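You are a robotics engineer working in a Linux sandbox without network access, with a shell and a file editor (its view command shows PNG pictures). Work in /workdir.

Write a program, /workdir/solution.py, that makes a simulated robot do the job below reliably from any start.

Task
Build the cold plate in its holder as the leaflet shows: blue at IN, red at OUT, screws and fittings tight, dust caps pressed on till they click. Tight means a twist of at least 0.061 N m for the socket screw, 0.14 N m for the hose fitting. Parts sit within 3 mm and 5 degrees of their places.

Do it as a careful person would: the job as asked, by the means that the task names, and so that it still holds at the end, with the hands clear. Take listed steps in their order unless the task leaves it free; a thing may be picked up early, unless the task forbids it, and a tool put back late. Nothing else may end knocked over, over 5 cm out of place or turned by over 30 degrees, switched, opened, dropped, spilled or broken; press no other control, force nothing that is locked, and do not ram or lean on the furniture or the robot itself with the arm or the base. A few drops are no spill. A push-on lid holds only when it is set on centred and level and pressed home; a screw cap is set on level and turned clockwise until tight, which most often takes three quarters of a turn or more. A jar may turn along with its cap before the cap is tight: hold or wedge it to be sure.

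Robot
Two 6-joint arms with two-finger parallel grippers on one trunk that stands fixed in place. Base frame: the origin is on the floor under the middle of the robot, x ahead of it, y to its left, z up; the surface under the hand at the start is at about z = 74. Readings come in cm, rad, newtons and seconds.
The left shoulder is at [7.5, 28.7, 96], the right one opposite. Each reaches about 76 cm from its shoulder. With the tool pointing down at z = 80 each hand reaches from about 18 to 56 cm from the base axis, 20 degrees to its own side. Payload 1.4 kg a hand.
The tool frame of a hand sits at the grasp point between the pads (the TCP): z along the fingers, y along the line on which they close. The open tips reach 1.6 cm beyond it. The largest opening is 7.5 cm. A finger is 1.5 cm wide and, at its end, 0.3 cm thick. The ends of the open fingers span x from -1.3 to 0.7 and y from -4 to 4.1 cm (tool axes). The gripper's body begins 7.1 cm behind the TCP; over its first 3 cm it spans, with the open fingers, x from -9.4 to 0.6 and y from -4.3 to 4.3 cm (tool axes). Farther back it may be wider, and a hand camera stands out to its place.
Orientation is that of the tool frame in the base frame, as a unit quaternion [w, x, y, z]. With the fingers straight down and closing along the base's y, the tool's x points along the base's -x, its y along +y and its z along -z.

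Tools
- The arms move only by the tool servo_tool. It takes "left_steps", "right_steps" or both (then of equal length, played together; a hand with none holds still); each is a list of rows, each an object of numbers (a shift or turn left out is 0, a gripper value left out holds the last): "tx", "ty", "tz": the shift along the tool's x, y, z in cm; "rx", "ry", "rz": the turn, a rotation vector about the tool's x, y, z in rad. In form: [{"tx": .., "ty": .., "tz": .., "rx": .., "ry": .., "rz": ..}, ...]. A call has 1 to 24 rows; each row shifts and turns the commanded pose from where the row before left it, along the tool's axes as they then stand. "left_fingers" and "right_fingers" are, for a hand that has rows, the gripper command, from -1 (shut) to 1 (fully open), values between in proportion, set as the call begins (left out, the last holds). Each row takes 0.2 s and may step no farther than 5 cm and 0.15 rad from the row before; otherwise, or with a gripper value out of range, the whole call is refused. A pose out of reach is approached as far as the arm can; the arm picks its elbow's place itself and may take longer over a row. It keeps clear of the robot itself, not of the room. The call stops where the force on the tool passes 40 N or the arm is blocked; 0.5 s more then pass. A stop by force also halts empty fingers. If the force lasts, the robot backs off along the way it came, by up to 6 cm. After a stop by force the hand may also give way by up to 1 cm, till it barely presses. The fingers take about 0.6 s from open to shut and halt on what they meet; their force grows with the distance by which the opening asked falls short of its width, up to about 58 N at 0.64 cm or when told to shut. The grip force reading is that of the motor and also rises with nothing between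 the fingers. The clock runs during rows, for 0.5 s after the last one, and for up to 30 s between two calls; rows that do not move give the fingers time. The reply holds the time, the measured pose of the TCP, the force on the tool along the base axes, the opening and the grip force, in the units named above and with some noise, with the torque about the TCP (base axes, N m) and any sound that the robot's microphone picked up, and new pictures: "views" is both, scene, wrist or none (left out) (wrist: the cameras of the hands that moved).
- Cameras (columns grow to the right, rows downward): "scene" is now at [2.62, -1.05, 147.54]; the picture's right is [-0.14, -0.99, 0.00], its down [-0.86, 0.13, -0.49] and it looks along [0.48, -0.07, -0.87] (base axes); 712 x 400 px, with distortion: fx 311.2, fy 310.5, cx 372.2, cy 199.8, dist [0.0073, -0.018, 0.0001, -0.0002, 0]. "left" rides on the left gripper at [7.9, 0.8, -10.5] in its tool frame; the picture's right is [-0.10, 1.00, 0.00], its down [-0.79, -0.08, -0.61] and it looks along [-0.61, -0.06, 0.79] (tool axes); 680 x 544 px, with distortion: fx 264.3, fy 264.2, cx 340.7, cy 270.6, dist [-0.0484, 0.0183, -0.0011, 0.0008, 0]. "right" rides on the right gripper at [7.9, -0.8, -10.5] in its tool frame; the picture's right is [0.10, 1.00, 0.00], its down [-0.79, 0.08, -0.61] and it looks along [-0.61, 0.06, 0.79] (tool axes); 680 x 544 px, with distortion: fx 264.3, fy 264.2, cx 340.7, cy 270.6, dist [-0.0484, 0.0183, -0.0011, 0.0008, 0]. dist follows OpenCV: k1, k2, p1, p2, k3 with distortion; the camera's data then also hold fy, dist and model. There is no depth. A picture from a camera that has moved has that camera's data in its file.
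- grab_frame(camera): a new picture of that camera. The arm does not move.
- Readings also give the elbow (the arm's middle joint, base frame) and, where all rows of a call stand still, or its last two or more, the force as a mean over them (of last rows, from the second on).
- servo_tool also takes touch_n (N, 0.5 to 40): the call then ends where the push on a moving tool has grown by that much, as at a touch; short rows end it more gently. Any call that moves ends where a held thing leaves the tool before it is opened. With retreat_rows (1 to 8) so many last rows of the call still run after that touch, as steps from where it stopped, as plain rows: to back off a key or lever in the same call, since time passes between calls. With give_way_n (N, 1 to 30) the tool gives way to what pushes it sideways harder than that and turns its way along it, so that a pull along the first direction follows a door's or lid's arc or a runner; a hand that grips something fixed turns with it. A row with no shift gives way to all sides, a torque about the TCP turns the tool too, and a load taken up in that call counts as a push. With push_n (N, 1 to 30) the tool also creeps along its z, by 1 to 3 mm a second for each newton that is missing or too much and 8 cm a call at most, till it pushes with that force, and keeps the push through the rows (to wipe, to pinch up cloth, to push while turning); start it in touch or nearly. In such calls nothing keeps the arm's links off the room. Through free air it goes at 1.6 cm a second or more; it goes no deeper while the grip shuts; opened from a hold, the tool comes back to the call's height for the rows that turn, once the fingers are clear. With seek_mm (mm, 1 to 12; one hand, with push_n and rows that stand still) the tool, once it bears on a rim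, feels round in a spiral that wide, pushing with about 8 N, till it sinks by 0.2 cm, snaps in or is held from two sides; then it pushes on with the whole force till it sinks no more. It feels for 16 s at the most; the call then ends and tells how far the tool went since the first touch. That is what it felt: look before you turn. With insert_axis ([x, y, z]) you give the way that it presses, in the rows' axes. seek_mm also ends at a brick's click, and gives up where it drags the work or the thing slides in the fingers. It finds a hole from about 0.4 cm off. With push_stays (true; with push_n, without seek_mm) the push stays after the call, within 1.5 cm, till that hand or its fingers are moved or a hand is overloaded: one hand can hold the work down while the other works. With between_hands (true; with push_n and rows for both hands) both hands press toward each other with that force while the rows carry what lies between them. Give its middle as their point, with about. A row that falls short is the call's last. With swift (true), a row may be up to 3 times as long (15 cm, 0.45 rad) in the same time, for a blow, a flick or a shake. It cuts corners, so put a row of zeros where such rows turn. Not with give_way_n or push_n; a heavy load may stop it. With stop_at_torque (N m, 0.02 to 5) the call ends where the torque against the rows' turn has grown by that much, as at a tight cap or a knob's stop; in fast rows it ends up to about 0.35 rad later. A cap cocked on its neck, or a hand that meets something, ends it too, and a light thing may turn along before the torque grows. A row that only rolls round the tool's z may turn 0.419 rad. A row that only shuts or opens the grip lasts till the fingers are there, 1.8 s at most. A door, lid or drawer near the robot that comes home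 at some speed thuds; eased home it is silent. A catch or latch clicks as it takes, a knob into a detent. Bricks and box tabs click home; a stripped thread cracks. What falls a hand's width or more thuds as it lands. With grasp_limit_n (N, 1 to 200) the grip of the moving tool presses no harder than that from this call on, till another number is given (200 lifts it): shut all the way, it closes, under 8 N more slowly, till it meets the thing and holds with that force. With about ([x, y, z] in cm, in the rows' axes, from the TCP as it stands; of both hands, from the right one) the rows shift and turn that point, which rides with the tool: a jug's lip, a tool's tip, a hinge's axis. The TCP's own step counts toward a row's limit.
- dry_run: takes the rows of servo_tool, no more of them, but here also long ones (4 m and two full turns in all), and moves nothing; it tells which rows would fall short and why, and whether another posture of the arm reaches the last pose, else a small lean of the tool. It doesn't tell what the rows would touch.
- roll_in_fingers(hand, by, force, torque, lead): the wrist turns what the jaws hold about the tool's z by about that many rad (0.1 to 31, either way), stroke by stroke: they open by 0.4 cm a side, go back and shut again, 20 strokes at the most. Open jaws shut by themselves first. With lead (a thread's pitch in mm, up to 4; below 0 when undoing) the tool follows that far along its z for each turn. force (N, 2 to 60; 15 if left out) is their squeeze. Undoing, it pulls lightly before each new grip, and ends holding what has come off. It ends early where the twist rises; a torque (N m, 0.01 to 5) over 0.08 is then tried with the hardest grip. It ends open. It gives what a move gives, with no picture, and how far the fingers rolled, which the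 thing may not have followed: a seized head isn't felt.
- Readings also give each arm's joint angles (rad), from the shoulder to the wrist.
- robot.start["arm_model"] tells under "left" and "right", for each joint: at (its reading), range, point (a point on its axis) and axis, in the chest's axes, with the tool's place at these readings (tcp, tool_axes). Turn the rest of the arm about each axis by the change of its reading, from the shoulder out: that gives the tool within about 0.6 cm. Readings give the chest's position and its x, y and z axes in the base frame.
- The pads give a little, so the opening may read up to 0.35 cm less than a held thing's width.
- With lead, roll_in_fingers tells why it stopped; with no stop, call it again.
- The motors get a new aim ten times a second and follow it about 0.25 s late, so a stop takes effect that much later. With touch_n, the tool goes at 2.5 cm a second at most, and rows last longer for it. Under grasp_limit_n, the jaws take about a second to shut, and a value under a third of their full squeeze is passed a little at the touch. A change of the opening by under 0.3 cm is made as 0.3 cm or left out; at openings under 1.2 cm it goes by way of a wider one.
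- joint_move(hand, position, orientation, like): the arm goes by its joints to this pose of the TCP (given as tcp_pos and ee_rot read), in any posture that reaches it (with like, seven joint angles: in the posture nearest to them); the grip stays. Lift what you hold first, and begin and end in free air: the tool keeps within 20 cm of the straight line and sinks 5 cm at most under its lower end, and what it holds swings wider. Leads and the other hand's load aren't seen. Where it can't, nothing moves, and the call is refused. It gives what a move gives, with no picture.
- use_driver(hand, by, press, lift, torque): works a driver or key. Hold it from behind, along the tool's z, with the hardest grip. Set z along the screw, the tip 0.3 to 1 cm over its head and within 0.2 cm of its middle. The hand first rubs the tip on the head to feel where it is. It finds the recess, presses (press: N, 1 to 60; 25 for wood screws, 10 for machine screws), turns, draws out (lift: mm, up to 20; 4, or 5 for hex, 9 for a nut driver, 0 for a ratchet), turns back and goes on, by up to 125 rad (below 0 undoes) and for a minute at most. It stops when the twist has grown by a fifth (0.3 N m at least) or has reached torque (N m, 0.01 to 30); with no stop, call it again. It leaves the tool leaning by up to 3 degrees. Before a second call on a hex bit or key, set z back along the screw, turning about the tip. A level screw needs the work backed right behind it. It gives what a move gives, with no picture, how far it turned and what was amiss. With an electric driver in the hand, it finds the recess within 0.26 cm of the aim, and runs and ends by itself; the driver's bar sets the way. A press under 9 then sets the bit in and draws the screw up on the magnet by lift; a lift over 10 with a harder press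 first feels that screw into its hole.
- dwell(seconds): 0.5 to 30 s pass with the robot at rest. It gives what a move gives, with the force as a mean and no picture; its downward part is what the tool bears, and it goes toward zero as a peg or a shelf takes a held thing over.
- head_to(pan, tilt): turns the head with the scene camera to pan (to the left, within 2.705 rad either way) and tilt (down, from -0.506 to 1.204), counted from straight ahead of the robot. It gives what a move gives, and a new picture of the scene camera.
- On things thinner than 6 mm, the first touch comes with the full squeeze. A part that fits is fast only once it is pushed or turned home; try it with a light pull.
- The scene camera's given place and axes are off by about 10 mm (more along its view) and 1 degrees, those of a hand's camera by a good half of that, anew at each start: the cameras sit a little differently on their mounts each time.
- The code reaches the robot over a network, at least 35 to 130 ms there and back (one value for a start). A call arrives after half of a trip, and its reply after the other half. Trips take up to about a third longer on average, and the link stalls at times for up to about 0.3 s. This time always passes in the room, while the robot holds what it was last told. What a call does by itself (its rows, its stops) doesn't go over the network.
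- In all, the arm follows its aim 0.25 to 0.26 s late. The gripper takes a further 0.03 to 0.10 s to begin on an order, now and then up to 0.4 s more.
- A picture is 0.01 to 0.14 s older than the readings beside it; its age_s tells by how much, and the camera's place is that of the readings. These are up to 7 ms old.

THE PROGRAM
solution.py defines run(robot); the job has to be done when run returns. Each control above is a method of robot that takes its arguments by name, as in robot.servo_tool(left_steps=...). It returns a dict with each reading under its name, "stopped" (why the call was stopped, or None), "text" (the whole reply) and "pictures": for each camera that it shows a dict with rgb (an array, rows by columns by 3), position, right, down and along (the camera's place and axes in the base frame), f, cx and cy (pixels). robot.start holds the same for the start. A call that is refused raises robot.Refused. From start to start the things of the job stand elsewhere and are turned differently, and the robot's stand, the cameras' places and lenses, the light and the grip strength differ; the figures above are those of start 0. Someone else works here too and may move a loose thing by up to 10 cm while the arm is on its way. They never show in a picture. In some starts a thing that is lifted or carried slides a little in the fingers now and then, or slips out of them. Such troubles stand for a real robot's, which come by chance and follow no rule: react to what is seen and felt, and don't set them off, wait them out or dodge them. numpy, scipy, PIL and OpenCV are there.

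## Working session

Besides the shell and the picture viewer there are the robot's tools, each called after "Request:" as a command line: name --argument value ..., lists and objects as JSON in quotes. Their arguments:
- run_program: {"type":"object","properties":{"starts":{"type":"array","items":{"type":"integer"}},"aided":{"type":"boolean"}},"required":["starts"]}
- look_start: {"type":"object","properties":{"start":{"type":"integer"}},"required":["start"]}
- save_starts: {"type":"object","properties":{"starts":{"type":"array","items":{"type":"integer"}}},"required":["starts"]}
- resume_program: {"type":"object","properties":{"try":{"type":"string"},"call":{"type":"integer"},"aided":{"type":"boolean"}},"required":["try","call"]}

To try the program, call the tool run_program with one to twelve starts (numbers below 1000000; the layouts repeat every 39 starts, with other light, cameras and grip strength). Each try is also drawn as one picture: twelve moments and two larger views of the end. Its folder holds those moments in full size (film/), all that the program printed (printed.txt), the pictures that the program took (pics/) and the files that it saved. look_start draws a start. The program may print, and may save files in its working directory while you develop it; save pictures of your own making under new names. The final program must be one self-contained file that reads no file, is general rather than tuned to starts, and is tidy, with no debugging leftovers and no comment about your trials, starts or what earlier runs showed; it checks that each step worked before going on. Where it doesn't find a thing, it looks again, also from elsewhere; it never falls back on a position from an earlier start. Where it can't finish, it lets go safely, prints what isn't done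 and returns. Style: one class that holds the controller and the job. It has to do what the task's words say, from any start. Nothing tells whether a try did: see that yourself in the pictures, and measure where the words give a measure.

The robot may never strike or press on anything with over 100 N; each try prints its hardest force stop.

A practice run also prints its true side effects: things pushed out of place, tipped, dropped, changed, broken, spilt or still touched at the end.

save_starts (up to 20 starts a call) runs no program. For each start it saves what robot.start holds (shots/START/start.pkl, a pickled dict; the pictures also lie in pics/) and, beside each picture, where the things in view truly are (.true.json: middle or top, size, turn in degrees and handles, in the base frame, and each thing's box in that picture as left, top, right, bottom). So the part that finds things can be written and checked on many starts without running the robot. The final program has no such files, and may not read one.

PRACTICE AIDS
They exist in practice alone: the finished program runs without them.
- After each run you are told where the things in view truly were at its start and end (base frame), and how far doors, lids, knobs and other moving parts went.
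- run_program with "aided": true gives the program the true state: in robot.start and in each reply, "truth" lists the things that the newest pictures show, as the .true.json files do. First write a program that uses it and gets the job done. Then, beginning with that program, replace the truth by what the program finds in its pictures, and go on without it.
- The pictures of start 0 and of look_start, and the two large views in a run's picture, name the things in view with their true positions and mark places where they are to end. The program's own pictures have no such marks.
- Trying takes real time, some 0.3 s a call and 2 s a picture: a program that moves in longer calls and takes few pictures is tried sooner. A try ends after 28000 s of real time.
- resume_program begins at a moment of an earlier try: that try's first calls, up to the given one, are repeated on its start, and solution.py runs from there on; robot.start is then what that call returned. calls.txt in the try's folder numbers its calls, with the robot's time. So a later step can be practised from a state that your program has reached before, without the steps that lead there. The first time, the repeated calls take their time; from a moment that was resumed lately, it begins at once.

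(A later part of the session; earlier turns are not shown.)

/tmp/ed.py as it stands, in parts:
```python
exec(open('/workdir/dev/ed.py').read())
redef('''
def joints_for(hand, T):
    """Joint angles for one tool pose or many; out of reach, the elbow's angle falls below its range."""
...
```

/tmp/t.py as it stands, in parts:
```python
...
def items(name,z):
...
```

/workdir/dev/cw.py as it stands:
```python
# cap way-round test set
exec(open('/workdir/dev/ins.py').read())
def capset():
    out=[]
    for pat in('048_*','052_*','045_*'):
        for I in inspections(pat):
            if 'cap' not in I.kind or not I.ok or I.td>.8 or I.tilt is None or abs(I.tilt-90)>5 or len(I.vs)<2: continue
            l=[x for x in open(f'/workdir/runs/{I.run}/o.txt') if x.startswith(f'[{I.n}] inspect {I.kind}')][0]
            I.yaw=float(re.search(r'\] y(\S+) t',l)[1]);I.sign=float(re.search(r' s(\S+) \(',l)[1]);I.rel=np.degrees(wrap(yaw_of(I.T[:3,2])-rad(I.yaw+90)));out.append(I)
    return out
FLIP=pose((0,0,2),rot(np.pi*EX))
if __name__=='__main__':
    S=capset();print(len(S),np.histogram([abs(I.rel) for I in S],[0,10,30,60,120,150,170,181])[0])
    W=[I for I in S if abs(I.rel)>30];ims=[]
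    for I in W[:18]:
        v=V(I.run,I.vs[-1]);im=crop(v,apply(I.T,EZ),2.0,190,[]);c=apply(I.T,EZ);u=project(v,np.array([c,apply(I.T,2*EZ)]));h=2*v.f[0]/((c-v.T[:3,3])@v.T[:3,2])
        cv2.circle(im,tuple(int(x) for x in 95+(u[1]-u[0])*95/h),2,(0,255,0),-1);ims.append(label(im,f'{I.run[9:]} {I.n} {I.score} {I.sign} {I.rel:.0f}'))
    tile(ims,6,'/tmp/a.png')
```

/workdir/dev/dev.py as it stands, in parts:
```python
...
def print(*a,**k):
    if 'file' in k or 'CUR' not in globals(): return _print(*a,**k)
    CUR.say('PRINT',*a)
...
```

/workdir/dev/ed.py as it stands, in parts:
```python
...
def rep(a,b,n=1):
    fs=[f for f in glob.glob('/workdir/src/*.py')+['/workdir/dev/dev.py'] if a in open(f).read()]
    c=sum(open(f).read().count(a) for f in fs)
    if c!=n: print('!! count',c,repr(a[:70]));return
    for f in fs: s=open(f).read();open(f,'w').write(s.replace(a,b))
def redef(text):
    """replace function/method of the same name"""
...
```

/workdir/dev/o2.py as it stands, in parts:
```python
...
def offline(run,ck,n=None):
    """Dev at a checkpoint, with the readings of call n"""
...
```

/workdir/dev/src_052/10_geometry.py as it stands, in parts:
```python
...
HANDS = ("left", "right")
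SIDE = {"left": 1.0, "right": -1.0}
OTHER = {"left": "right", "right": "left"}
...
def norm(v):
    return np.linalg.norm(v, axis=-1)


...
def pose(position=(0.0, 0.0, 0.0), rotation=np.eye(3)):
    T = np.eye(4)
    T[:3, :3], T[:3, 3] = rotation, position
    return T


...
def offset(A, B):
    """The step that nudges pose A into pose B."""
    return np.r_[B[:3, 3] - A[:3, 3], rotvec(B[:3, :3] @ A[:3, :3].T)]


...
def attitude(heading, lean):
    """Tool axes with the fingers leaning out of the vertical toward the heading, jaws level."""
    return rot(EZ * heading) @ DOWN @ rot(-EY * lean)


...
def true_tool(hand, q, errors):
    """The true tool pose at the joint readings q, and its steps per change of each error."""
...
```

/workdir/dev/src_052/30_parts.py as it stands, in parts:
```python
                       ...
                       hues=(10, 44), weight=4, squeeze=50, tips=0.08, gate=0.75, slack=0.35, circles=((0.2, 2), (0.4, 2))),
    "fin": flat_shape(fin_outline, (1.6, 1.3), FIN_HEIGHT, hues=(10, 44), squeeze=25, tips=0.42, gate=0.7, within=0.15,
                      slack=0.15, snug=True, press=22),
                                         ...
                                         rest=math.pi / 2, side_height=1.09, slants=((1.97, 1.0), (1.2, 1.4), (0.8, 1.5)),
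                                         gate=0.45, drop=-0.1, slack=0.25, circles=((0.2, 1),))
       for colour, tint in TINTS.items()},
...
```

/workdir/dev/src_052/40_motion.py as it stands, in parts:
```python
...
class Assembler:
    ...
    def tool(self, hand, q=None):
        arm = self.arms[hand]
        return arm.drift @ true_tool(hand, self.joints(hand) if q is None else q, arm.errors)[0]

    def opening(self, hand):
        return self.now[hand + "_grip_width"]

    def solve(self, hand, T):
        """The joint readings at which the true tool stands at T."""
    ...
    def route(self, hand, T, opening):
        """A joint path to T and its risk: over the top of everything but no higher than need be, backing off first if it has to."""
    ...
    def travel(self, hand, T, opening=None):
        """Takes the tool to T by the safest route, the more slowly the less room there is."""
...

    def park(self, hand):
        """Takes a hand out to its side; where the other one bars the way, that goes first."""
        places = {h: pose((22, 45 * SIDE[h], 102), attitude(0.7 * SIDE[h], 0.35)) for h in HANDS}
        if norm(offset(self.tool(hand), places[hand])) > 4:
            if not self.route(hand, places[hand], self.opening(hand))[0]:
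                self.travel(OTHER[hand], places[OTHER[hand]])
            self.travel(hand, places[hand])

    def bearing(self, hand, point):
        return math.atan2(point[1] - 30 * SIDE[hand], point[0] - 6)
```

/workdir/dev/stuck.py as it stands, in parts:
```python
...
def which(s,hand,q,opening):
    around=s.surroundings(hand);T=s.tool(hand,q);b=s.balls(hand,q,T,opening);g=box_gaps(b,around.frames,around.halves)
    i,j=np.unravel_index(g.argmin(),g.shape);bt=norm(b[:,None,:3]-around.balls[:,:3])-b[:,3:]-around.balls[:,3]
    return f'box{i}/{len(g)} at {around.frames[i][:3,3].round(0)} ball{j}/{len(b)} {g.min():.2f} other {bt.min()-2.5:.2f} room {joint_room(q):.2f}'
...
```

```bash
cd /workdir && cat dev/stuck.py; cat dev/cw3.py; cat dev/pl.py; cat dev/sm052.txt | cut -c1-400
```

```text
exec(open('/workdir/dev/o2.py').read())
def which(s,hand,q,opening):
    around=s.surroundings(hand);T=s.tool(hand,q);b=s.balls(hand,q,T,opening);g=box_gaps(b,around.frames,around.halves)
    i,j=np.unravel_index(g.argmin(),g.shape);bt=norm(b[:,None,:3]-around.balls[:,:3])-b[:,3:]-around.balls[:,3]
    return f'box{i}/{len(g)} at {around.frames[i][:3,3].round(0)} ball{j}/{len(b)} {g.min():.2f} other {bt.min()-2.5:.2f} room {joint_room(q):.2f}'
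if __name__=='__main__':
  for run,ck,n in eval(sys.argv[1]):
    s=offline(run,ck,n);h='right'
    for a in HANDS:s.arms[a].drift=np.eye(4)
    T=pose((22,-45,102),attitude(-.7,.35));start=s.joints(h);here=s.tool(h);goal=s.solve(h,T)
    print(run,start,which(s,h,start,7.5),s.route(h,T,7.5)[1])
    for way in (0*EZ,-here[:3,2],SIDE[h]*EY+.3*EZ,.3*EZ-EX,EZ):
        f=s.raised(h,shifted(here,8*way),0);print(' exit',way,f)
        for a,b in((start,f),(f,goal)):
            L=[(s.clearance(h,s.tool(h,q),7.5,s.surroundings(h),q),k,q) for k,q in enumerate(np.linspace(a,b,21))];m=min(L,key=lambda x:x[0]);print('    ',m[1],which(s,h,m[2],7.5))
__name__='x';exec(open('/workdir/dev/cw.py').read())
R=pickle.load(open('/tmp/cw.pkl','rb'));F=[];ims=[]
for run,n,kind,row,T,k in R:
    v=V(run,k)
    if abs(row[1])<.25 or row[0]<.5: continue
    if run.endswith('119') and n==91: continue
    fa=unit(apply(inverse(T),v.T[:3,3])-EZ)[2];mouth=(fa<0)!=((run[-3:],n) in(('203',1277),('203',1366),('222',1200)))
    sh=np.array(list(itertools.product(np.arange(-.15,.16,.05),np.arange(-.15,.16,.05),[0])))
    def g(r): return sample(v.image,project(v,apply(T,sh[:,None]+ring_edge(2*EZ*(fa>0),r,ANY)[:,:3])))
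    i,o,c=g(.36),g(.6),g(.15);viv=np.ptp(o,axis=2)>.35*o.max(2);f=[]
    for red in(np.max,np.mean,np.min):
        r=np.where(viv,red(i,2)/red(o,2),1)
        f+=[np.percentile(r,70,axis=1).min(),np.median(r,axis=1).min(),np.percentile(red(np.r_[i[24],c[24]],1),15)/np.median(red(o[24],1))]
    F.append([mouth]+f);ims.append((run,k,T))
F=np.array(F);m=F[:,0]>0
for c in range(1,10): print(c,'mouth',np.sort(F[m,c])[-5:],'closed',np.sort(F[~m,c])[:5])
c=int(sys.argv[1]);o=list(np.where(m)[0][np.argsort(-F[m,c])[:6]])+list(np.where(~m)[0][np.argsort(F[~m,c])[:6]])
tile([label(crop(V(*ims[j][:2]),apply(ims[j][2],EZ),2.0,190,[]),f'{ims[j][0][9:]} {ims[j][1]} {F[j,c]:.2f}') for j in o],6,'/tmp/a.png')
exec(open('/workdir/dev/o2.py').read())
import json
def world(n,seed=0):
    rng=np.random.default_rng(n+100*seed);seen={}
    for c in ['scene','right','left']:
        for t in json.load(open(f'/workdir/shots/{n}/pics/000_{c}.true.json'))['things']: seen[(t['name'],tuple(t.get('centre',t.get('top',[]))))]=t
    tt=[t for t in seen.values() if 'centre' in t]
    for t in tt:
        if t['name']=='socket screw' or (seed and t['name'] in('dust cap','hose fitting')): t['yaw']=rng.uniform(-180,180)
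    s=Dev(SimpleNamespace(start=pickle.load(open(f'/workdir/shots/{n}/start.pkl','rb'))));s.say=lambda *a:None
    s.from_truth(tt)
    s.things=[t for t in s.things if t.shape or t.boxes is FIXTURES]
    s.things.append(make_thing('leaflet',s.holder.T@flat(21,-22.5,0,np.pi)))
    s.things+=[make_thing('leaflet',flat(*t['centre'][:2],74,rad(t['yaw']+90))) for t in tt if 'leaflet' in t['name']][:1]
    for a in s.arms.values(): a.errors[:6]=rng.normal(size=6)*[.008,.008,.008,.035,.035,.035]
    return s
def jobs(s):
    seat=s.holder.T@flat(0,0,.8,-np.pi/2);two=(0,np.pi);many=np.arange(0,6.28,.262)
    yield 'base',[seat@flat(0,0,0,y) for y in two]
    for x in(2.1,-2.1): yield 'fin',[seat@flat(x,0,.5,y) for y in two]
    yield 'gasket',[seat@flat(0,0,.75,y) for y in two]
    yield 'manifold',[seat@flat(0,0,.95,0)]
    for x,y in SCREW_HOLES: yield 'screw',[seat@flat(x,y,2.55-1.85,a) for a in many]
    for x in(2.4,-2.4): yield 'blue fitting',[seat@flat(x,0,2.5,a) for a in many]
    for x in(2.4,-2.4): yield 'blue cap',[seat@flat(x,0,3.6,a) for a in many]
if __name__=='__main__':
  for n in eval(sys.argv[1]):
    s=world(n,int(sys.argv[2]));out=[];t0=time.time()
    for k,goals in jobs(s):
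        ts=[t for t in s.things if t.kind==k and not t.fitted]
        if not ts: continue
        if SHAPES[k].half==PLATE: goals=goals+[turned_about(T,apply(T,e*PLATE[1]*EY),-.08*e*T[:3,0]) for T in goals for e in(1,-1)]
        t=ts[0];w=k.split()[-1][0].upper().replace('F','f' if k=='fin' else 'F');c=middle(t)-s.holder.T[:3,3]
        for leg in range(4):
            g,p=Assembler.plan(s,t,[handover(t.shape,x) for x in goals])
            if not g: w+=f'!!({c[0]:.0f},{c[1]:.0f})';break
            if len(sys.argv)>3: w+=f'{g.hand[0]}{np.degrees(g.lean):.0f}'+(f'({g.flaw:.1f})' if g.flaw>.4 else '')+(f'[m{g.merit:.1f}@{middle(t)[0]:.0f},{c[1]:.0f}]' if g.merit<4.5 else '')
            if p is None and len(sys.argv)>3 and t.shape.half==PLATE:
                G=max(goals,key=lambda G:s.handiness(g,handover(t.shape,G),s.surroundings(g.hand,True,t,True)));w+='/'*int(G[2,2]<.999)+f'e{s.solve(g.hand,G@g.hold)[2]:.2f}'
            if p is None:break
            t.T=p;w+='^' if t.shape.profile and standing(t) else '>'
        t.T=goals[0] if not t.shape.profile else shifted(goals[0],EZ*{'screw':-.3,'blue fitting':-.35,'blue cap':0}[k]);t.fitted=True;out.append(w)
    print(n,s.holder.T[:2,3].round(),''.join(out),f'{time.time()-t0:.0f}s',flush=True)
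203/8 1530c 5552s: sv116 C> B f [251 fin does not go into its seat] f f G M X421 [421 manifold has slipped out of fingers] M S S S> S S T19 T23 T23 T23 F> F X971 [971 blue fitting has slipped out of fingers] F>-t977? sv989 F> F T23 F T21 C snap C> C [1352 red cap does not go into its seat] C [1470 red cap does not go into its seat] C snap DONE
211/16 1283c 4849s: sv110 B f f G M S S S>-t426? sv439 S-t442??????? sv464['screw']? sv474 S>-t490? sv503 S S>-t554 S> S T18 X701 X711 X716 T23 T21 T23 F T23 F> F T21 C> C snap C> C snap DONE
213/18 945c 3159s:?? sv122 BNONE [122 base is not to be reached]? sv128['base']??? sv156['base'] sv180 B f> f f G M S> S X454 [454 screw has slipped out of fingers] S-s505 SNONE SNONE S> [509 right arm has no free way to [ 42.1 -36.7 ]-s515 SNONE S> X544 [544 screw has slipped out of fingers]-s553 SNONE SNONE S> SNONE S? sv670 S S> S SNONE [798 screw is not to be reached] S>-t821 S>-t842 SNONE [84
215/20 1564c 4770s: sv123 B f f [274 fin does not go into its seat] f [378 fin does not go into its seat] f G M S>-t547 S [602 right hand is held off its aim] S S>-t659 S S> S S>-t830 S> S T23 T23 T23 T23 F T23 F> F T23 C snap C snap DONE
216/21 266c 929s:??? sv129['blue fitting'] C> B f [257 fin does not go into its seat] [260 right arm has no free way to [ 22. -45. 10] [261 right arm has no free way to [ 22. -45. 10] [262 right arm has no free way to [ 22. -45. 10] [262 because hands cannot be freed. Not done: f] [263 right arm has no free way to [ 22. -45. 10] [264 right arm has no free way to [ 22. -45. 10] [265 right arm has n
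217/22 2426c 9300s:? sv114 B f f X225 [296 fin does not go into its seat] f G M S S S>-t526 S [592 screw does not go into its seat] S S> S T16 T19 X914 T16 T17 X1082 X1091 F [1141 left hand is held off its aim] F [1244 blue fitting does not line up with its sea] thud thud F-s1298??? sv1314['blue fitting']?? sv1326['blue fitting']? sv1348['blue fitting']? sv1368['blue fitting'] sv1383['blue fitting
218/23 1446c 4864s:? sv118 B f f-s314 f G M S S S> S S> S T23 [721 left hand is held off its aim] T23 T23 T23 T23 F> F-s1074 F T23 F> F T23 C> C snap C> [1368 right arm has no free way to [ 31.5 -27.3 ] C> C snap DONE
219/24 1201c 4483s:? sv114 B f f G M S S S S T19 T21 T23 T17 X778 X784 X789 [791 screw does not come tight] T17 F T19 F-t951 F T19 C> C STOP1096 snap C> C STOP1179 snap DONE
220/25 1448c 4895s:?? sv119 B f-t162? sv177 f f G [349 gasket does not go into its seat] G M S> S S S S T19 T20 T23 T17 X982 [989 fingers have missed screw] T17 X1014 F> F T18 F> F X1216 [1216 red fitting has slipped out of fingers] F X1235 [1235 red fitting has slipped out of fingers] F T21 C> C snap C snap DONE
222/27 1369c 5194s:???? sv124['fin'] C> B f sv260 f G M S S S S T23 T23 T23 T23 F> F T23 F> F T23 C snap C [1160 red cap does not go into its seat] C> C [1300 red cap does not go into its seat] C snap DONE
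224/29 1303c 4898s: sv108 F> B f [253 fin does not go into its seat] f f G M S S S> S S> S T23 T23 T23 T23 F T23 F T23 C> C snap C> C snap DONE
225/30 481c 1289s: sv116 C> B f [262 fin does not go into its seat] f f G [442 right arm has no free way to [ 22. -45. 10] [443 right arm has no free way to [ 22. -45. 10] [444 right arm has no free way to [ 22. -45. 10] [445 right arm has no free way to [ 22. -45. 10] [446 right arm has no free way to [ 22. -45. 10] [447 right arm has no free way to [ 22. -45. 10] [448 right arm has no free way t
```

```bash
cd /workdir && cp -r src /tmp/src_bak11 && cat dev/ed.py dev/o2.py dev/cw.py dev/cw2.py dev/ol.sh; bash dev/ol.sh 052_start217 1115 1262 'lower|find' 170 | head -70
```

```text
import glob
def rep(a,b,n=1):
    fs=[f for f in glob.glob('/workdir/src/*.py')+['/workdir/dev/dev.py'] if a in open(f).read()]
    c=sum(open(f).read().count(a) for f in fs)
    if c!=n: print('!! count',c,repr(a[:70]));return
    for f in fs: s=open(f).read();open(f,'w').write(s.replace(a,b))
def redef(text):
    """replace function/method of the same name"""
    import re
    text=text.strip('\n')+'\n';m=re.search(r'^( *)def (\w+)\(',text,re.M);ind,name=m.groups()
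    for f in sorted(glob.glob('/workdir/src/*.py')):
        L=open(f).read().split('\n')
        for i,l in enumerate(L):
            if l.startswith(f'{ind}def {name}('):
                j=i+1
                while j<len(L) and (not L[j].strip() or L[j].startswith(ind+' ')): j+=1
                while not L[j-1].strip(): j-=1
                if L[i-1].strip().startswith('@'): i-=1
                open(f,'w').write('\n'.join(L[:i]+text.split('\n')[:-1]+L[j:]));return
    print('!! no def',name)
# offline helpers v2
import sys,glob,pickle,os,time
_o=open('/workdir/dev/off.py').read()
for _f in sorted(glob.glob('/workdir/src/*.py'))+['/workdir/dev/dev.py']: globals().setdefault('_s',[]).append(open(_f).read())
exec(''.join(_s))
exec(_o[_o.index('def proj'):].replace("exec(open('/workdir/src/20_vision.py').read())",''))
def lv(f):
    d=pickle.load(open(f,'rb'));rgb=cv2.imdecode(d['png'],1)
    v=make_view(dict(rgb=rgb,f=d['f'][0],fy=d['f'][1],cx=d['c'][0],cy=d['c'][1],dist=d['dist']),d['T']);vars(v).update(d);v.rgb=rgb;v.hidden=cv2.imdecode(d['mask'],0);return v
def vfiles(run): return sorted(glob.glob(f'/workdir/runs/{run}/v/*.pkl'),key=lambda f:(os.path.dirname(f),int(os.path.basename(f)[:-4])))
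def meta(f): return pickle.load(open(f,'rb'))
def label(im,t): cv2.putText(im,str(t),(2,12),0,.42,(255,0,255));return im
def survey_files(d): return [f"{d}/v/{l.split(']')[0][1:]}.pkl" for l in open(d+'/o.txt') if 'SURVEY' in l]
def crop(v,c,r=2.2,px=300,things=(),gamma=.75):
    """square crop of +-r cm round world point c, with outlines [(kind,T)]"""
    u=project(v,np.array(c));h=r*v.f[0]/((c-v.T[:3,3])@v.T[:3,2]);sc=px/2/h
    M=np.array([[sc,0,px/2-sc*u[0]],[0,sc,px/2-sc*u[1]]]);im=cv2.warpAffine(v.rgb[...,::-1],M,(px,px),flags=cv2.INTER_CUBIC);im=(255*(im/255.)**gamma).astype(np.uint8)
    for k,T in things:
        e=SHAPES[k].outline(apply(inverse(T),v.T[:3,3]));uv=project(v,apply(T,e[:,:3]));_,s,cc,seen=measure_edges(v,T,e,2)
        good=np.zeros(len(e),int);good[seen]=1+((np.abs(s)<.8)&(cc>.04))
        for p,g in zip(uv,good): cv2.circle(im,tuple(int(x) for x in np.clip(M@np.r_[p,1],-999,999)*16),14,[(255,255,0),(255,0,255),(0,255,0)][g],-1,cv2.LINE_AA,4)
    return im
def V(run,n): return lv(f'/workdir/runs/{run}/v/{n}.pkl')
def offline(run,ck,n=None):
    """Dev at a checkpoint, with the readings of call n"""
    import re,ast
    global CUR
    CUR=s=Dev(SimpleNamespace(start=pickle.load(open('/workdir/shots/0/start.pkl','rb'))));s.say=lambda *a:None
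    s.restore(f'/workdir/runs/{run}/ck_{ck}.pkl')
    for l in open(f'/workdir/runs/{run}/t.txt'):
        if int(l[1:l.index(']')])>(n or ck):break
        for k,x in re.findall(r'\| ((?:left|right)_[^:]*): ([^|]*)',l):
            try:s.now[k]=ast.literal_eval(x.strip())
            except Exception:pass
    return s
print=_print
def show(items,kind,r=3,px=300,cols=4,near=None,f='/tmp/a.png'):
    """items: [(run,n)]; crops round the thing of that kind nearest to the tool (or near)"""
    ims=[]
    for run,n in items:
        v=V(run,n);c=apply(v.tool,PINCH) if near is None else (v.things[0][1][:3,3] if isinstance(near,str) else np.array(near))
        k,T=min([(k,T) for k,T in v.things if kind in k],key=lambda x:norm(x[1][:3,3]-c))
        ims.append(label(crop(v,apply(T,EZ*SHAPES[k].height/2),r,px,[(k,T)]),f'{run[9:]} {n}'))
    tile(ims,cols,f)
# cap way-round test set
exec(open('/workdir/dev/ins.py').read())
def capset():
    out=[]
    for pat in('048_*','052_*','045_*'):
        for I in inspections(pat):
            if 'cap' not in I.kind or not I.ok or I.td>.8 or I.tilt is None or abs(I.tilt-90)>5 or len(I.vs)<2: continue
            l=[x for x in open(f'/workdir/runs/{I.run}/o.txt') if x.startswith(f'[{I.n}] inspect {I.kind}')][0]
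            I.yaw=float(re.search(r'\] y(\S+) t',l)[1]);I.sign=float(re.search(r' s(\S+) \(',l)[1]);I.rel=np.degrees(wrap(yaw_of(I.T[:3,2])-rad(I.yaw+90)));out.append(I)
    return out
FLIP=pose((0,0,2),rot(np.pi*EX))
if __name__=='__main__':
    S=capset();print(len(S),np.histogram([abs(I.rel) for I in S],[0,10,30,60,120,150,170,181])[0])
    W=[I for I in S if abs(I.rel)>30];ims=[]
    for I in W[:18]:
        v=V(I.run,I.vs[-1]);im=crop(v,apply(I.T,EZ),2.0,190,[]);c=apply(I.T,EZ);u=project(v,np.array([c,apply(I.T,2*EZ)]));h=2*v.f[0]/((c-v.T[:3,3])@v.T[:3,2])
        cv2.circle(im,tuple(int(x) for x in 95+(u[1]-u[0])*95/h),2,(0,255,0),-1);ims.append(label(im,f'{I.run[9:]} {I.n} {I.score} {I.sign} {I.rel:.0f}'))
    tile(ims,6,'/tmp/a.png')
__name__='x';exec(open('/workdir/dev/cw.py').read())
S=capset();R=[]
for I in S:
    vs=[V(I.run,n) for n in I.vs];sh=SHAPES[I.kind];fits=[]
    for T in (I.T,I.T@FLIP):
        f=fit_pose(vs,T,sh.outline,(0.5,0.5,0.3,0.06,0.06,0.2),(6,3,2,2))
        si=[fit_pose([v],f.T,sh.outline,(0.07,)*3,(3,2),np.eye(6)[:,:3]) for v in vs]
        fits.append(SimpleNamespace(T=f.T,score=sum(o.score*o.count for o in si)/max(sum(o.count for o in si),1),Ts=[o.T for o in si]))
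    fac=[unit(apply(inverse(I.T),v.T[:3,3])-EZ)[2] for v in vs];k=int(np.argmax(np.abs(fac)));v=vs[k];row=[]
    for f in fits:
        T=f.Ts[k];fa=unit(apply(inverse(T),v.T[:3,3])-EZ)[2]
        g=lambda r:sample(v.image,project(v,apply(T,ring_edge(2*EZ*(fa>0),r,ANY)[:,:3]))).mean(1)
        row+=[f.score,fa,np.median(g(.2))/np.median(g(.58)),np.percentile(np.r_[g(.1),g(.3)],25)/np.percentile(g(.58),35),np.mean([cap_telltale(w,f.T) for w in vs]),np.median(g(.35))/np.median(g(.58))]
    R.append((I.run,I.n,I.kind,row,I.T,I.vs[k]))
pickle.dump(R,open('/tmp/cw.pkl','wb'))
awk -F'[][]' -v a=$2 -v b=$3 '$2>=a && $2<=b' /workdir/runs/$1/o.txt | grep -vE "${4:-XXXX}" | sed 's/TRUE //; s/  */ /g' | cut -c1-${5:-135}
[1119] witness True (54.25,-3.51,85.61|y161.5 t139.8@-18)
[1121] grasp 0.73 2 -0.9 0.0 1.1 -0.0 1.0 -0.0 (59.57,4.24,78.95|y-89.9 t0.8@89) d[-0.31 0.86 -0.54] y80.0 t0 z[78.8, 82.1]
[1131] settle False 10 calls -0.8 0.3 -2.5 0.5 0.1 0.0
[1133] grasp 0.89 2 -0.6 0.1 1.2 -0.1 0.4 -0.0 (59.65,4.54,77.34|y-89.7 t0.4@-22) d[-0.2 0.09 -0.44] y77.0 t0 z[77.3, 80.5]
[1141] PRINT Mishap: the left hand is held off its aim
[1145] settle True 1 calls -1.4 -0.5 1.8 -0.5 0.0 -0.5
[1154] inspect blue fitting True 0.71 s0.4 (51.16,0.08,75.10|y135.8 t89.5@135) d[ 1.25 -0.26 -0.15] y44.0 t90 z[74.0, 76.2]
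[1154] plan blue fitting (51.16,0.08,75.10|y135.8 t89.5@135) left way7 lean39 m6.93 f0.0 
[1158] settle True 1 calls -0.3 0.1 0.3 -0.0 -0.1 0.2
[1161] settle True 2 calls 0.3 0.4 0.4 0.1 -0.1 0.1
[1165] take True w0.87
[1169] witness True (54.50,-4.10,85.31|y161.5 t140.3@-19)
[1171] grasp 0.83 2 0.0 0.0 0.8 -0.0 0.7 -0.0 (59.87,4.21,78.81|y-89.6 t0.6@63) d[-0.41 0.22 -1.09] y90.0 t1 z[78.7, 82.0]
[1179] settle True 8 calls -0.2 0.5 -2.9 -0.1 0.1 0.1
[1181] grasp 0.83 2 -0.4 0.1 0.8 -0.1 0.1 -0.1 (59.65,4.56,77.35|y-89.6 t0.4@11) d[-0.22 0.9 -0.52] y78.0 t0 z[77.3, 80.5]
[1188] RESET left 1 [ 2 -11 20 -36 -66 10] [ 0 -23 10 -20 -50 4] 0.5 0.4 -0.5 0.3 0.1 0.1
[1192] settle False 11 calls -0.2 1.2 -3.9 0.0 0.2 0.3
[1194] grasp 0.87 2 -0.4 0.1 0.3 -0.1 -0.0 -0.0 (59.65,4.56,77.34|y-89.4 t0.5@-16) d[-0.25 0.88 -0.42] y78.0 t0 z[77.3, 80.5]
[1201] RESET left 1 [ 1 -3 -8 10 -50 0] [ -1 -13 -13 18 -46 -8] 0.7 0.3 -1.3 0.2 0.3 0.3
[1205] settle False 11 calls 0.1 0.7 -3.7 0.8 0.3 0.4
[1207] grasp 0.87 2 -0.1 0.1 0.6 -0.1 0.5 -0.1 (59.65,4.56,77.34|y-89.3 t0.7@-32) d[-0.28 0.95 -0.36] y77.0 t0 z[77.3, 80.5]
[1214] RESET left 1 [ 0 -14 5 6 -40 -8] [ -1 -22 2 6 -43 -10] -0.1 0.2 -0.9 0.1 0.2 0.1
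[1218] settle False 11 calls -0.3 0.5 -4.0 -0.1 0.2 0.2
[1220] grasp 0.85 2 -0.4 0.1 0.1 -0.1 -0.5 -0.1 (59.66,4.57,77.33|y-89.4 t0.7@-54) d[-0.35 0.96 -0.32] y76.0 t0 z[77.3, 80.5]
[1227] RESET left 1 [ 0 -16 12 1 -38 0] [ -2 -23 4 6 -38 -6] 0.2 0.2 -1.5 0.1 0.4 0.4
[1231] settle False 11 calls 0.3 0.5 -3.2 0.7 0.1 0.3
[1233] grasp 0.83 2 -0.1 0.1 0.3 -0.1 0.0 -0.0 (59.64,4.58,77.35|y-89.4 t0.8@-66) d[-1.12 0.92 -0.52] y76.0 t0 z[77.3, 80.5]
[1240] RESET left 1 [ -1 -6 -20 7 -51 -8] [ -2 -15 -9 11 -50 -12] 0.2 0.4 -1.3 0.3 0.3 0.2
[1244] settle False 11 calls -0.3 0.5 -4.1 0.7 0.0 0.2
[1244] PRINT Mishap: the blue fitting does not line up with its seat
[1247] TEXT ['heard: thud, thud'] ['heard']
[1249] settle True 1 calls -0.9 -1.2 0.7 -0.4 0.3 -0.8
[1257] inspect blue fitting True 0.61 s0.4 (43.46,-0.39,75.06|y152.5 t89.4@128) d[ 2.83 -0.23 -0.71] y168.0 t114 z[73.1, 76.8]
[1257] plan blue fitting (43.46,-0.39,75.06|y152.5 t89.4@128) right way0 lean-24 m6.57 f0.0 
```

```bash
cd /workdir && cat > /tmp/e1.py <<'EOF'
exec(open('/workdir/dev/ed.py').read())
redef('''
    def park(self, hand):
        """Takes a hand out to its side; where the other one bars the way, that goes first."""
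        places = {h: true_tool(h, joints_for(h, pose((26, 48 * SIDE[h], 102), attitude(0.7 * SIDE[h], 0.35))), arm.errors)[0]
                  for h, arm in self.arms.items()}
        if norm(offset(self.tool(hand), places[hand])) > 4:
            if not self.route(hand, places[hand], self.opening(hand))[0]:
                self.travel(OTHER[hand], places[OTHER[hand]])
            self.travel(hand, places[hand])
''')
rep("squeeze=25, tips=0.42,","squeeze=25, tips=0.6,")
rep("gate=0.45, drop=-0.1","gate=0.7, drop=-0.1")
EOF
python /tmp/e1.py && cat > /tmp/t1.py <<'EOF'
__name__='x';exec(open('/workdir/dev/stuck.py').read())
for run,ck,n in [('052_start216',191,266),('052_start225',402,446)]:
    s=offline(run,ck,n)
    for a in HANDS:s.arms[a].drift=np.eye(4)
    for h in HANDS:
      for p in [(22,45,102),(26,48,102),(28,50,102),(26,52,102)]:
        T=true_tool(h,joints_for(h,pose((p[0],p[1]*SIDE[h],p[2]),attitude(.7*SIDE[h],.35))),s.arms[h].errors)[0]
        q=s.solve(h,T);print(run,h,p,q,which(s,h,q,7.5),s.route(h,T,7.5)[1])
EOF
python /tmp/t1.py; cat /tmp/pl1.txt | tail -n +6
```

```text
052_start216 left (22, 45, 102) [-0.76 -0.34  1.94  1.19  1.55 -0.05] box49/51 at [  7.  33. 100.] ball47/68 -2.23 other 32.23 room 0.21 0.21833048168151814
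052_start216 left (26, 48, 102) [-0.73 -0.16  1.81  1.14  1.56 -0.03] box49/51 at [  7.  33. 100.] ball48/68 0.49 other 32.71 room 0.26 0.19582039614114843
052_start216 left (28, 50, 102) [-0.74 -0.05  1.71  1.13  1.56 -0.04] box49/51 at [  7.  33. 100.] ball48/68 3.08 other 33.09 room 0.27 0.10242085999380901
052_start216 left (26, 52, 102) [-0.84 -0.05  1.71  1.13  1.52 -0.13] box49/51 at [  7.  33. 100.] ball48/68 3.61 other 33.19 room 0.27 -0.20000000000000018
052_start216 right (22, 45, 102) [-0.76 -0.34  1.94  1.19  1.55 -0.05] box50/51 at [  7. -27. 100.] ball55/68 -1.89 other 36.18 room 0.21 0.5495880347850503
052_start216 right (26, 48, 102) [-0.73 -0.16  1.81  1.14  1.56 -0.03] box50/51 at [  7. -27. 100.] ball56/68 0.28 other 39.73 room 0.26 0.10287900959401486
052_start216 right (28, 50, 102) [-0.74 -0.05  1.71  1.13  1.56 -0.04] box50/51 at [  7. -27. 100.] ball56/68 2.75 other 41.83 room 0.27 0.052949419158641486
052_start216 right (26, 52, 102) [-0.84 -0.05  1.71  1.13  1.52 -0.13] box50/51 at [  7. -27. 100.] ball56/68 3.60 other 41.92 room 0.27 0.2675290849997718
052_start225 left (22, 45, 102) [-0.76 -0.34  1.94  1.19  1.55 -0.05] box52/54 at [  8.  32. 100.] ball47/68 -1.86 other 27.81 room 0.21 0.09061572412398866
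052_start225 left (26, 48, 102) [-0.73 -0.16  1.81  1.14  1.56 -0.03] box52/54 at [  8.  32. 100.] ball48/68 1.04 other 28.46 room 0.26 0.010319284188724631
052_start225 left (28, 50, 102) [-0.74 -0.05  1.71  1.13  1.56 -0.04] box52/54 at [  8.  32. 100.] ball48/68 3.87 other 28.93 room 0.27 0.20039763721842307
052_start225 left (26, 52, 102) [-0.84 -0.05  1.71  1.13  1.52 -0.13] box52/54 at [  8.  32. 100.] ball48/68 4.79 other 29.02 room 0.27 0.17425896342553537
052_start225 right (22, 45, 102) [-0.76 -0.34  1.94  1.19  1.55 -0.05] box53/54 at [  7. -28. 100.] ball55/68 -2.35 other 35.11 room 0.21 0.32283514471208075
052_start225 right (26, 48, 102) [-0.73 -0.16  1.81  1.14  1.56 -0.03] box53/54 at [  7. -28. 100.] ball56/68 0.93 other 38.61 room 0.26 -0.20000000000000007
052_start225 right (28, 50, 102) [-0.74 -0.05  1.71  1.13  1.56 -0.04] box53/54 at [  7. -28. 100.] ball56/68 3.74 other 40.69 room 0.27 -0.20000000000000018
052_start225 right (26, 52, 102) [-0.84 -0.05  1.71  1.13  1.52 -0.13] box53/54 at [  7. -28. 100.] ball56/68 4.41 other 40.75 room 0.27 -0.01379880175564363
5 [58.  3.] Bl45/e0.81fr45[m4.2@61,-13]fl39Gl45/e0.80Ml45/e0.80Sl-21Sl36Sr5>r-21Sr42>r-21Fr13>r-24Fr45>r-24Cr42(0.6)>r-21Cr22>r-21 22s
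6 [38. -7.] Bl16e1.22fr7fr53(2.2)[m0.9@21,20]>r7Gr7e1.67Ml5>l16e1.21Sr5(0.6)>r-21Sr-33>r-21Sr-36>r33S!!(-16,-18)Fr5Fr42>l-24Cr19(0.6)>l-21Cr-33 58s
7 [44.  3.] Bl10e1.30fl42fr39[m4.4@35,-30]Gl7e1.24Ml10>l7e1.23Sl-21Sl5>r-21Sr-1>r-21Sr-21Fr7>r36Fr22Cr45Cr25 27s
8 [54.  8.] Bl39e1.18fl25fl22Gl28e1.03Ml-4e0.96Sl33Sl-21Sl25Sr-24>r-21Fl-21Fr25>r-24Cl45Cl48 19s
9 [48. -2.] Bl33e1.21fr22fl45Gl33e1.21Ml33e1.20Sr5>l-21Sr-21Sr-21Sr-36[m3.9@39,-32]Fr33(0.6)>l-24Fr50Cr48Cr30>l-21 21s
10 [54.  3.] Bl48e1.19fl30fl42Gl48e1.19Ml48e1.19Sr-21Sl13>l-21Sr-21[m4.1@43,-19]Sr7>r-21F!!(1,2)Fr-27(0.6)>r-24Cr36Cr16(0.6)>r-21 28s
11 [54.  3.] Bl42e1.11fl45fl28Gl45e1.14Ml48e1.18Sl-21Sl-21Sr7>r-21Sl33Fr48>r-24Fr39Cr42Cr16>r-21 23s
12 [48. 13.] Bl7e1.30fl7fl7Gl7e1.30Ml-4e1.47Sl-21Sl33Sr-21Sl-18Fl45Fl48Cr30>r-21Cr16>r-21 28s
13 [44.  3.] Bl7e1.27fl36fl5Gl7e1.26Ml5>l7e1.26Sr-21>r-21Sr33Sr-4>l-21Sr-21Fr7>r-24Fr19>r-24Cr36Cr48 31s
14 [44. -7.] Bl28e1.21fr7fr33Gr13e1.51Mr48e1.88Sr25>r-21Sr5(0.6)>r-21Sr-7>r-27Sl33Fr2>r-24Fr16>r-24Cr33>l-21Cr19>l-21 30s
15 [48. -2.] Bl33e1.21fl45fl30Gl33e1.21Ml33e1.20Sr-21Sr-18Sr-21Sr-33Fr-10>r-24Fr-36>r-24Cr45Cr45>l-21 20s
16 [54.  8.] Bl22e0.93fl25fl22Gl28e1.03Ml42e1.20Sr10>r-21Sr-21Sr2>r-27Sl45Fl5>l-24Fr39(0.6)>r-24Cr45>r-21 24s
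17 [48. 13.] Bl-13e0.97fl7fl7Gl7e1.31Ml7e1.30Sr-21Sl-15Sl39Sr5>r-21Fl16Fr-24Cr28(0.6)>l-21Cr25>r-21 27s
18 [38. -2.] Bl7e1.30fr50fl7Gl7e1.30Ml5e1.22Sl2>l-21S!!(-16,-16)Sr-36Sr-21Fr10>l-24Fr-24Cr39Cl33 36s
19 [38.  8.] Bl7e1.71fl45fl36Gl5e1.67Ml7e1.70Sl5>l-21Sl7Sr-27Sr-7>l-21Fl36Fr7>l39Cl45Cr28>r-21 30s
20 [44. 13.] Bl7e1.62fl13fl45Gl7e1.61Ml5e1.57Sl45Sr-18>r-21Sl5(0.6)>l-21Sl33Fl-1Fr10(0.6)>l-24Cr19>r-21Cl25>r-21 33s
21 [48.  8.] Bl28e1.43fl16fl7Gl13e1.23Ml13e1.22Sl-18Sl7Sr-21Sr-21[m4.0@37,-26]Fr22>r-24Fr22>r-24Cl48Cr45>r-21 20s
22 [58.  3.] Bl45/e0.82fr50[m3.5@67,-14]fl39Gl48/e0.86Ml48/e0.86Sr-21Sl-21Sr33>r-21Sr-21Fr10(0.6)>r-24Fl50[m3.7@51,-20]Cr33>r-21Cr22>r-21 20s
23 [48.  8.] Bl13e1.22fl16fl45Gl13e1.22Ml13e1.21Sl-21Sl-21Sr-24Sr2>r-21Fr10>r-24Fr25>r-24Cl36Cr-30 21s
24 [54. -2.] Bl45e1.02fl42fr33Gr50e1.21Ml48e1.07Sr10>r-21Sr-21Sr19Sr-21Fr5>r-24Fr33Cr42Cr13(0.6)>l-21 18s
25 [54. -2.] Bl48e1.08fl42fl33Gr45e1.13Ml48e1.08Sr-21Sr5>r-21Sr19>r-21Sr-24Fr39[m4.2@52,-16]Fr-24Cr33(0.6)>l-21Cr33 19s
26 [38.  3.] Bl7e1.52fr53[m2.8@20,22]fl7Gl7e1.52Ml-1e1.35Sl-4>l39Sl-13>l-21Sr-24>r-27Sr2>l-21Fr25>r42Fl36Cr36Cr45 35s
27 [48. 13.] Bl7e1.30fl7fl33Gl7e1.30Ml-1e1.44Sl16>l-21Sl7Sl45>l-21Sl33Fl33>l-24Fr5>r-24Cl45>l-21Cl36 26s
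28 [54.  3.] Bl39e1.06fl33fl28Gl48e1.18Ml48e1.17Sl-21Sr-15Sr-18Sr5>r-21Fr33Fr30>r-24Cr39>r-21Cr-24 18s
29 [44. -2.] Bl16e1.19fl22fl13Gl16e1.18Ml7e0.94Sr-18Sr30>l-21Sr7Sr-4>r-21Fr-27>r-24Fl48Cr-21Cr5>l-21 27s
30 [48.  8.] Bl10e1.18fl13fl13Gl13e1.23Ml7e1.12Sr16>l-21Sl13Sr-21Sr5>r-21Fl45Fl42Cl39>l-21Cr-1(0.6)>l-21 24s
31 [48.  3.] Bl22e1.18fl28fr39Gl25e1.23Ml10e0.92Sr10>l-21Sr-18Sr-18Sr-30Fr5>r-24Fl45Cr36Cr-24(0.6)>l-21 20s
32 [44.  3.] Bl7e1.27fl10fl36Gl7e1.26Ml5e1.19Sl-21Sl33Sl33Sr-13>r-21Fl45Fr19>r-24Cr19>r-21Cl48 24s
33 [54. -7.] Br42e1.19fr39fr28Gr42e1.19Ml2>r42e1.18Sr39Sr-21Sr5>r-21Sr16>r-21Fr19>r-24Fr-30Cr33(0.6)>l-21Cr42 17s
34 [44. -2.] Bl16e1.21fr7fr5Gl16e1.20Mr50[m3.2@32,34]e1.84Sl5>l-21Sr7>r-21Sl-21Sr-21Fr-24Fr-24Cr30Cr39>l-21 23s
35 [48. -2.] Bl33e1.21fl39fl30Gr30e1.32Ml5>l33e1.20Sr-18Sr-21Sr-21Sr42Fr5>r-24Fl50Cr45Cr28>l-21 18s
36 [58. 13.] Bl45e0.73fl30fl45Gl28/e0.82Ml2/e0.66Sl-21Sl39Sl30Sr13>l-21Fl42Fl42Cl42>l-21Cl50(0.6)[m3.5@67,-15]>l-21 16s
37 [54.  3.] Bl42e1.10fl48fl28Gl48e1.17Ml5>l36e1.00Sr-21Sr-21Sr-21Sr13(0.6)>r-21Fr5>r-24Fr30>r-24Cr42>l-21Cr16>r-21 22s
38 [54.  3.] Bl45e1.14fl33fl48Gl50e1.21Ml48e1.17Sr-18Sl42Sr19>r-21Sl33Fr-24Fr22>r-24Cr48>r-21Cr42(0.6)>r-21 19s
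```

```bash
cd /workdir && sed -i 's/pose((26, 48 \* SIDE\[h\], 102)/pose((28, 50 * SIDE[h], 102)/' src/40_motion.py && grep -nE "plan screw|inspect screw|take |nudge|CHECKPOINT|PRINT" runs/052_start213/o.txt | sed -n '8,60p' | cut -d: -f2- | sed 's/TRUE //; s/  */ /g' | cut -c1-150; ls runs/052_start213 | head -30
```

```text
[191] take True w5.58
[217] CHECKPOINT base
[228] take True w2.54
[251] take True w2.56
[287] CHECKPOINT fin
[302] take True w2.54
[342] CHECKPOINT fin
[356] take True w5.55
[378] CHECKPOINT gasket
[391] take True w5.58
[417] CHECKPOINT manifold
[417] plan screw (30.71,-0.93,74.09|y-148.5 t84.9@-148) left way0 lean7 m7.32 f0.0 VIA (30.61,34.94,74.22|y-29.7 t85.4@-30)
[429] take True w0.69
[441] inspect screw True 0.96 s0.6 (30.69,34.95,74.38|y-29.5 t85.5@-30) d[ 1.24 -3.42 -1.85] y-139.0 t85 z[73.7, 74.9]
[441] plan screw (30.69,34.95,74.38|y-29.5 t85.5@-30) left way0 lean-21 m7.01 f0.0 
[453] take True w0.7
[454] PRINT Mishap: the screw has slipped out of the fingers
[460] inspect screw True 0.96 s0.5 (45.40,17.63,73.83|y147.6 t90.0@145) d[-2.41 1.23 4.7 ] y59.0 t85 z[73.6, 75.0]
[460] plan screw (45.40,17.63,73.83|y147.6 t90.0@145) left way7 lean42 m6.52 f0.0 
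[471] take True w0.64
[509] inspect screw True 0.76 s0.0 (40.77,-8.28,77.00|y168.1 t179.4@61) d[ 76.59 52.21 -13.53] y-139.0 t85 z[73.7, 74.9]
[509] plan screw (40.77,-8.28,77.00|y168.1 t179.4@61) NONE
[509] plan screw (21.40,-17.45,74.23|y-56.7 t85.5@-57) NONE
[509] plan screw (40.60,-38.48,74.41|y50.5 t85.4@51) right way0 lean7 m6.88 f0.0 VIA (26.44,-9.53,74.22|y75.1 t85.4@75)
[509] PRINT Mishap: the right arm has no free way to [ 42.1 -36.7 79.3]
[519] inspect screw True 0.92 s0.2 (21.33,-17.50,74.07|y-57.8 t85.6@-58) d[2. 1.43 1.31] y-166.0 t85 z[73.7, 74.9]
[524] inspect screw True 0.96 s0.3 (40.76,-38.37,74.13|y50.7 t84.9@51) d[-3.12 0.77 0.51] y-128.0 t84 z[73.8, 74.9]
[529] inspect screw True 0.76 s0.0 (40.76,-8.28,76.99|y144.1 t179.3@80) d[ 76.68 52.15 -13.43] y-139.0 t85 z[73.7, 74.9]
[529] plan screw (40.76,-8.28,76.99|y144.1 t179.3@80) NONE
[529] plan screw (21.23,-24.11,74.26|y-107.4 t85.8@-107) left way32 lean50 m1.51 f0.8 VIA (38.93,25.57,74.22|y-74.8 t85.4@-75)
[544] PRINT Mishap: the screw has slipped out of the fingers
[557] inspect screw True 0.91 s0.8 (21.69,-23.43,74.18|y-126.2 t85.3@-126) d[ 0.93 -0.61 0.14] y127.0 t85 z[73.7, 74.9]
[561] inspect screw True 0.76 s-0.1 (40.84,-8.30,76.98|y0.1 t178.8@79) d[ 75.89 52.29 -13.35] y-139.0 t85 z[73.7, 74.9]
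[561] plan screw (40.84,-8.30,76.98|y0.1 t178.8@79) NONE
[561] plan screw (21.33,-17.50,74.07|y-57.8 t85.6@-58) NONE
[561] plan screw (40.76,-38.37,74.13|y50.7 t84.9@51) right way35 lean-21 m6.43 f0.4 VIA (29.63,-12.03,74.22|y105.1 t85.4@105)
[575] take True w0.29
[587] inspect screw True 0.82 s-0.0 (21.30,-17.42,73.91|y-57.8 t86.4@-58) d[2.31 0.72 3.06] y-166.0 t85 z[73.7, 74.9]
[591] inspect screw True 0.91 s0.2 (29.40,-11.92,73.91|y113.7 t85.8@104) d[0.43 0.67 2.9 ] y10.0 t85 z[73.6, 75.0]
[595] inspect screw True 0.58 s0.0 (41.55,-7.60,77.11|y0.3 t178.8@121) d[ 69.06 45.18 -14.58] y-139.0 t85 z[73.7, 74.9]
[595] nudge False screw (41.55,-7.60,77.11|y0.3 t178.8@121)
[595] plan screw (41.55,-7.60,77.11|y0.3 t178.8@121) NONE
[595] plan screw (29.40,-11.92,73.91|y113.7 t85.8@104) right way0 lean-21 m6.71 f0.0 
[608] take True w0.7
[656] CHECKPOINT screw
[661] inspect screw False 0.44 s1.0 (41.55,-7.60,77.11|y0.3 t178.8@121) d[-7.94 5.18 11.42] y-151.0 t0 z[75.5, 78.2]
[670] inspect screw True 0.77 s0.4 (49.02,-4.34,74.20|y110.7 t84.8@111) d[-0.68 -0.32 -0.2 ] y-139.0 t85 z[73.7, 74.9]
[670] plan screw (49.02,-4.34,74.20|y110.7 t84.8@111) left way7 lean36 m6.97 f0.0 
[688] take True w0.66
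[736] CHECKPOINT screw
[736] plan screw (21.69,-23.43,74.18|y-126.2 t85.3@-126) left way28 lean50 m2.92 f0.4 VIA (36.44,35.47,74.22|y75.1 t85.4@75)
[748] take True w0.26
[760] inspect screw True 0.95 s0.1 (36.42,35.55,74.59|y70.2 t85.3@71) d[ 0.48 -3.42 -4.06] y-38.0 t85 z[73.7, 74.9]
calls.txt
ck_217.pkl
ck_287.pkl
ck_342.pkl
ck_37.pkl
ck_378.pkl
ck_417.pkl
ck_656.pkl
ck_736.pkl
ck_798.pkl
film
film.png
o.txt
pics
printed.txt
solution.py
t.txt
time.txt
v
```

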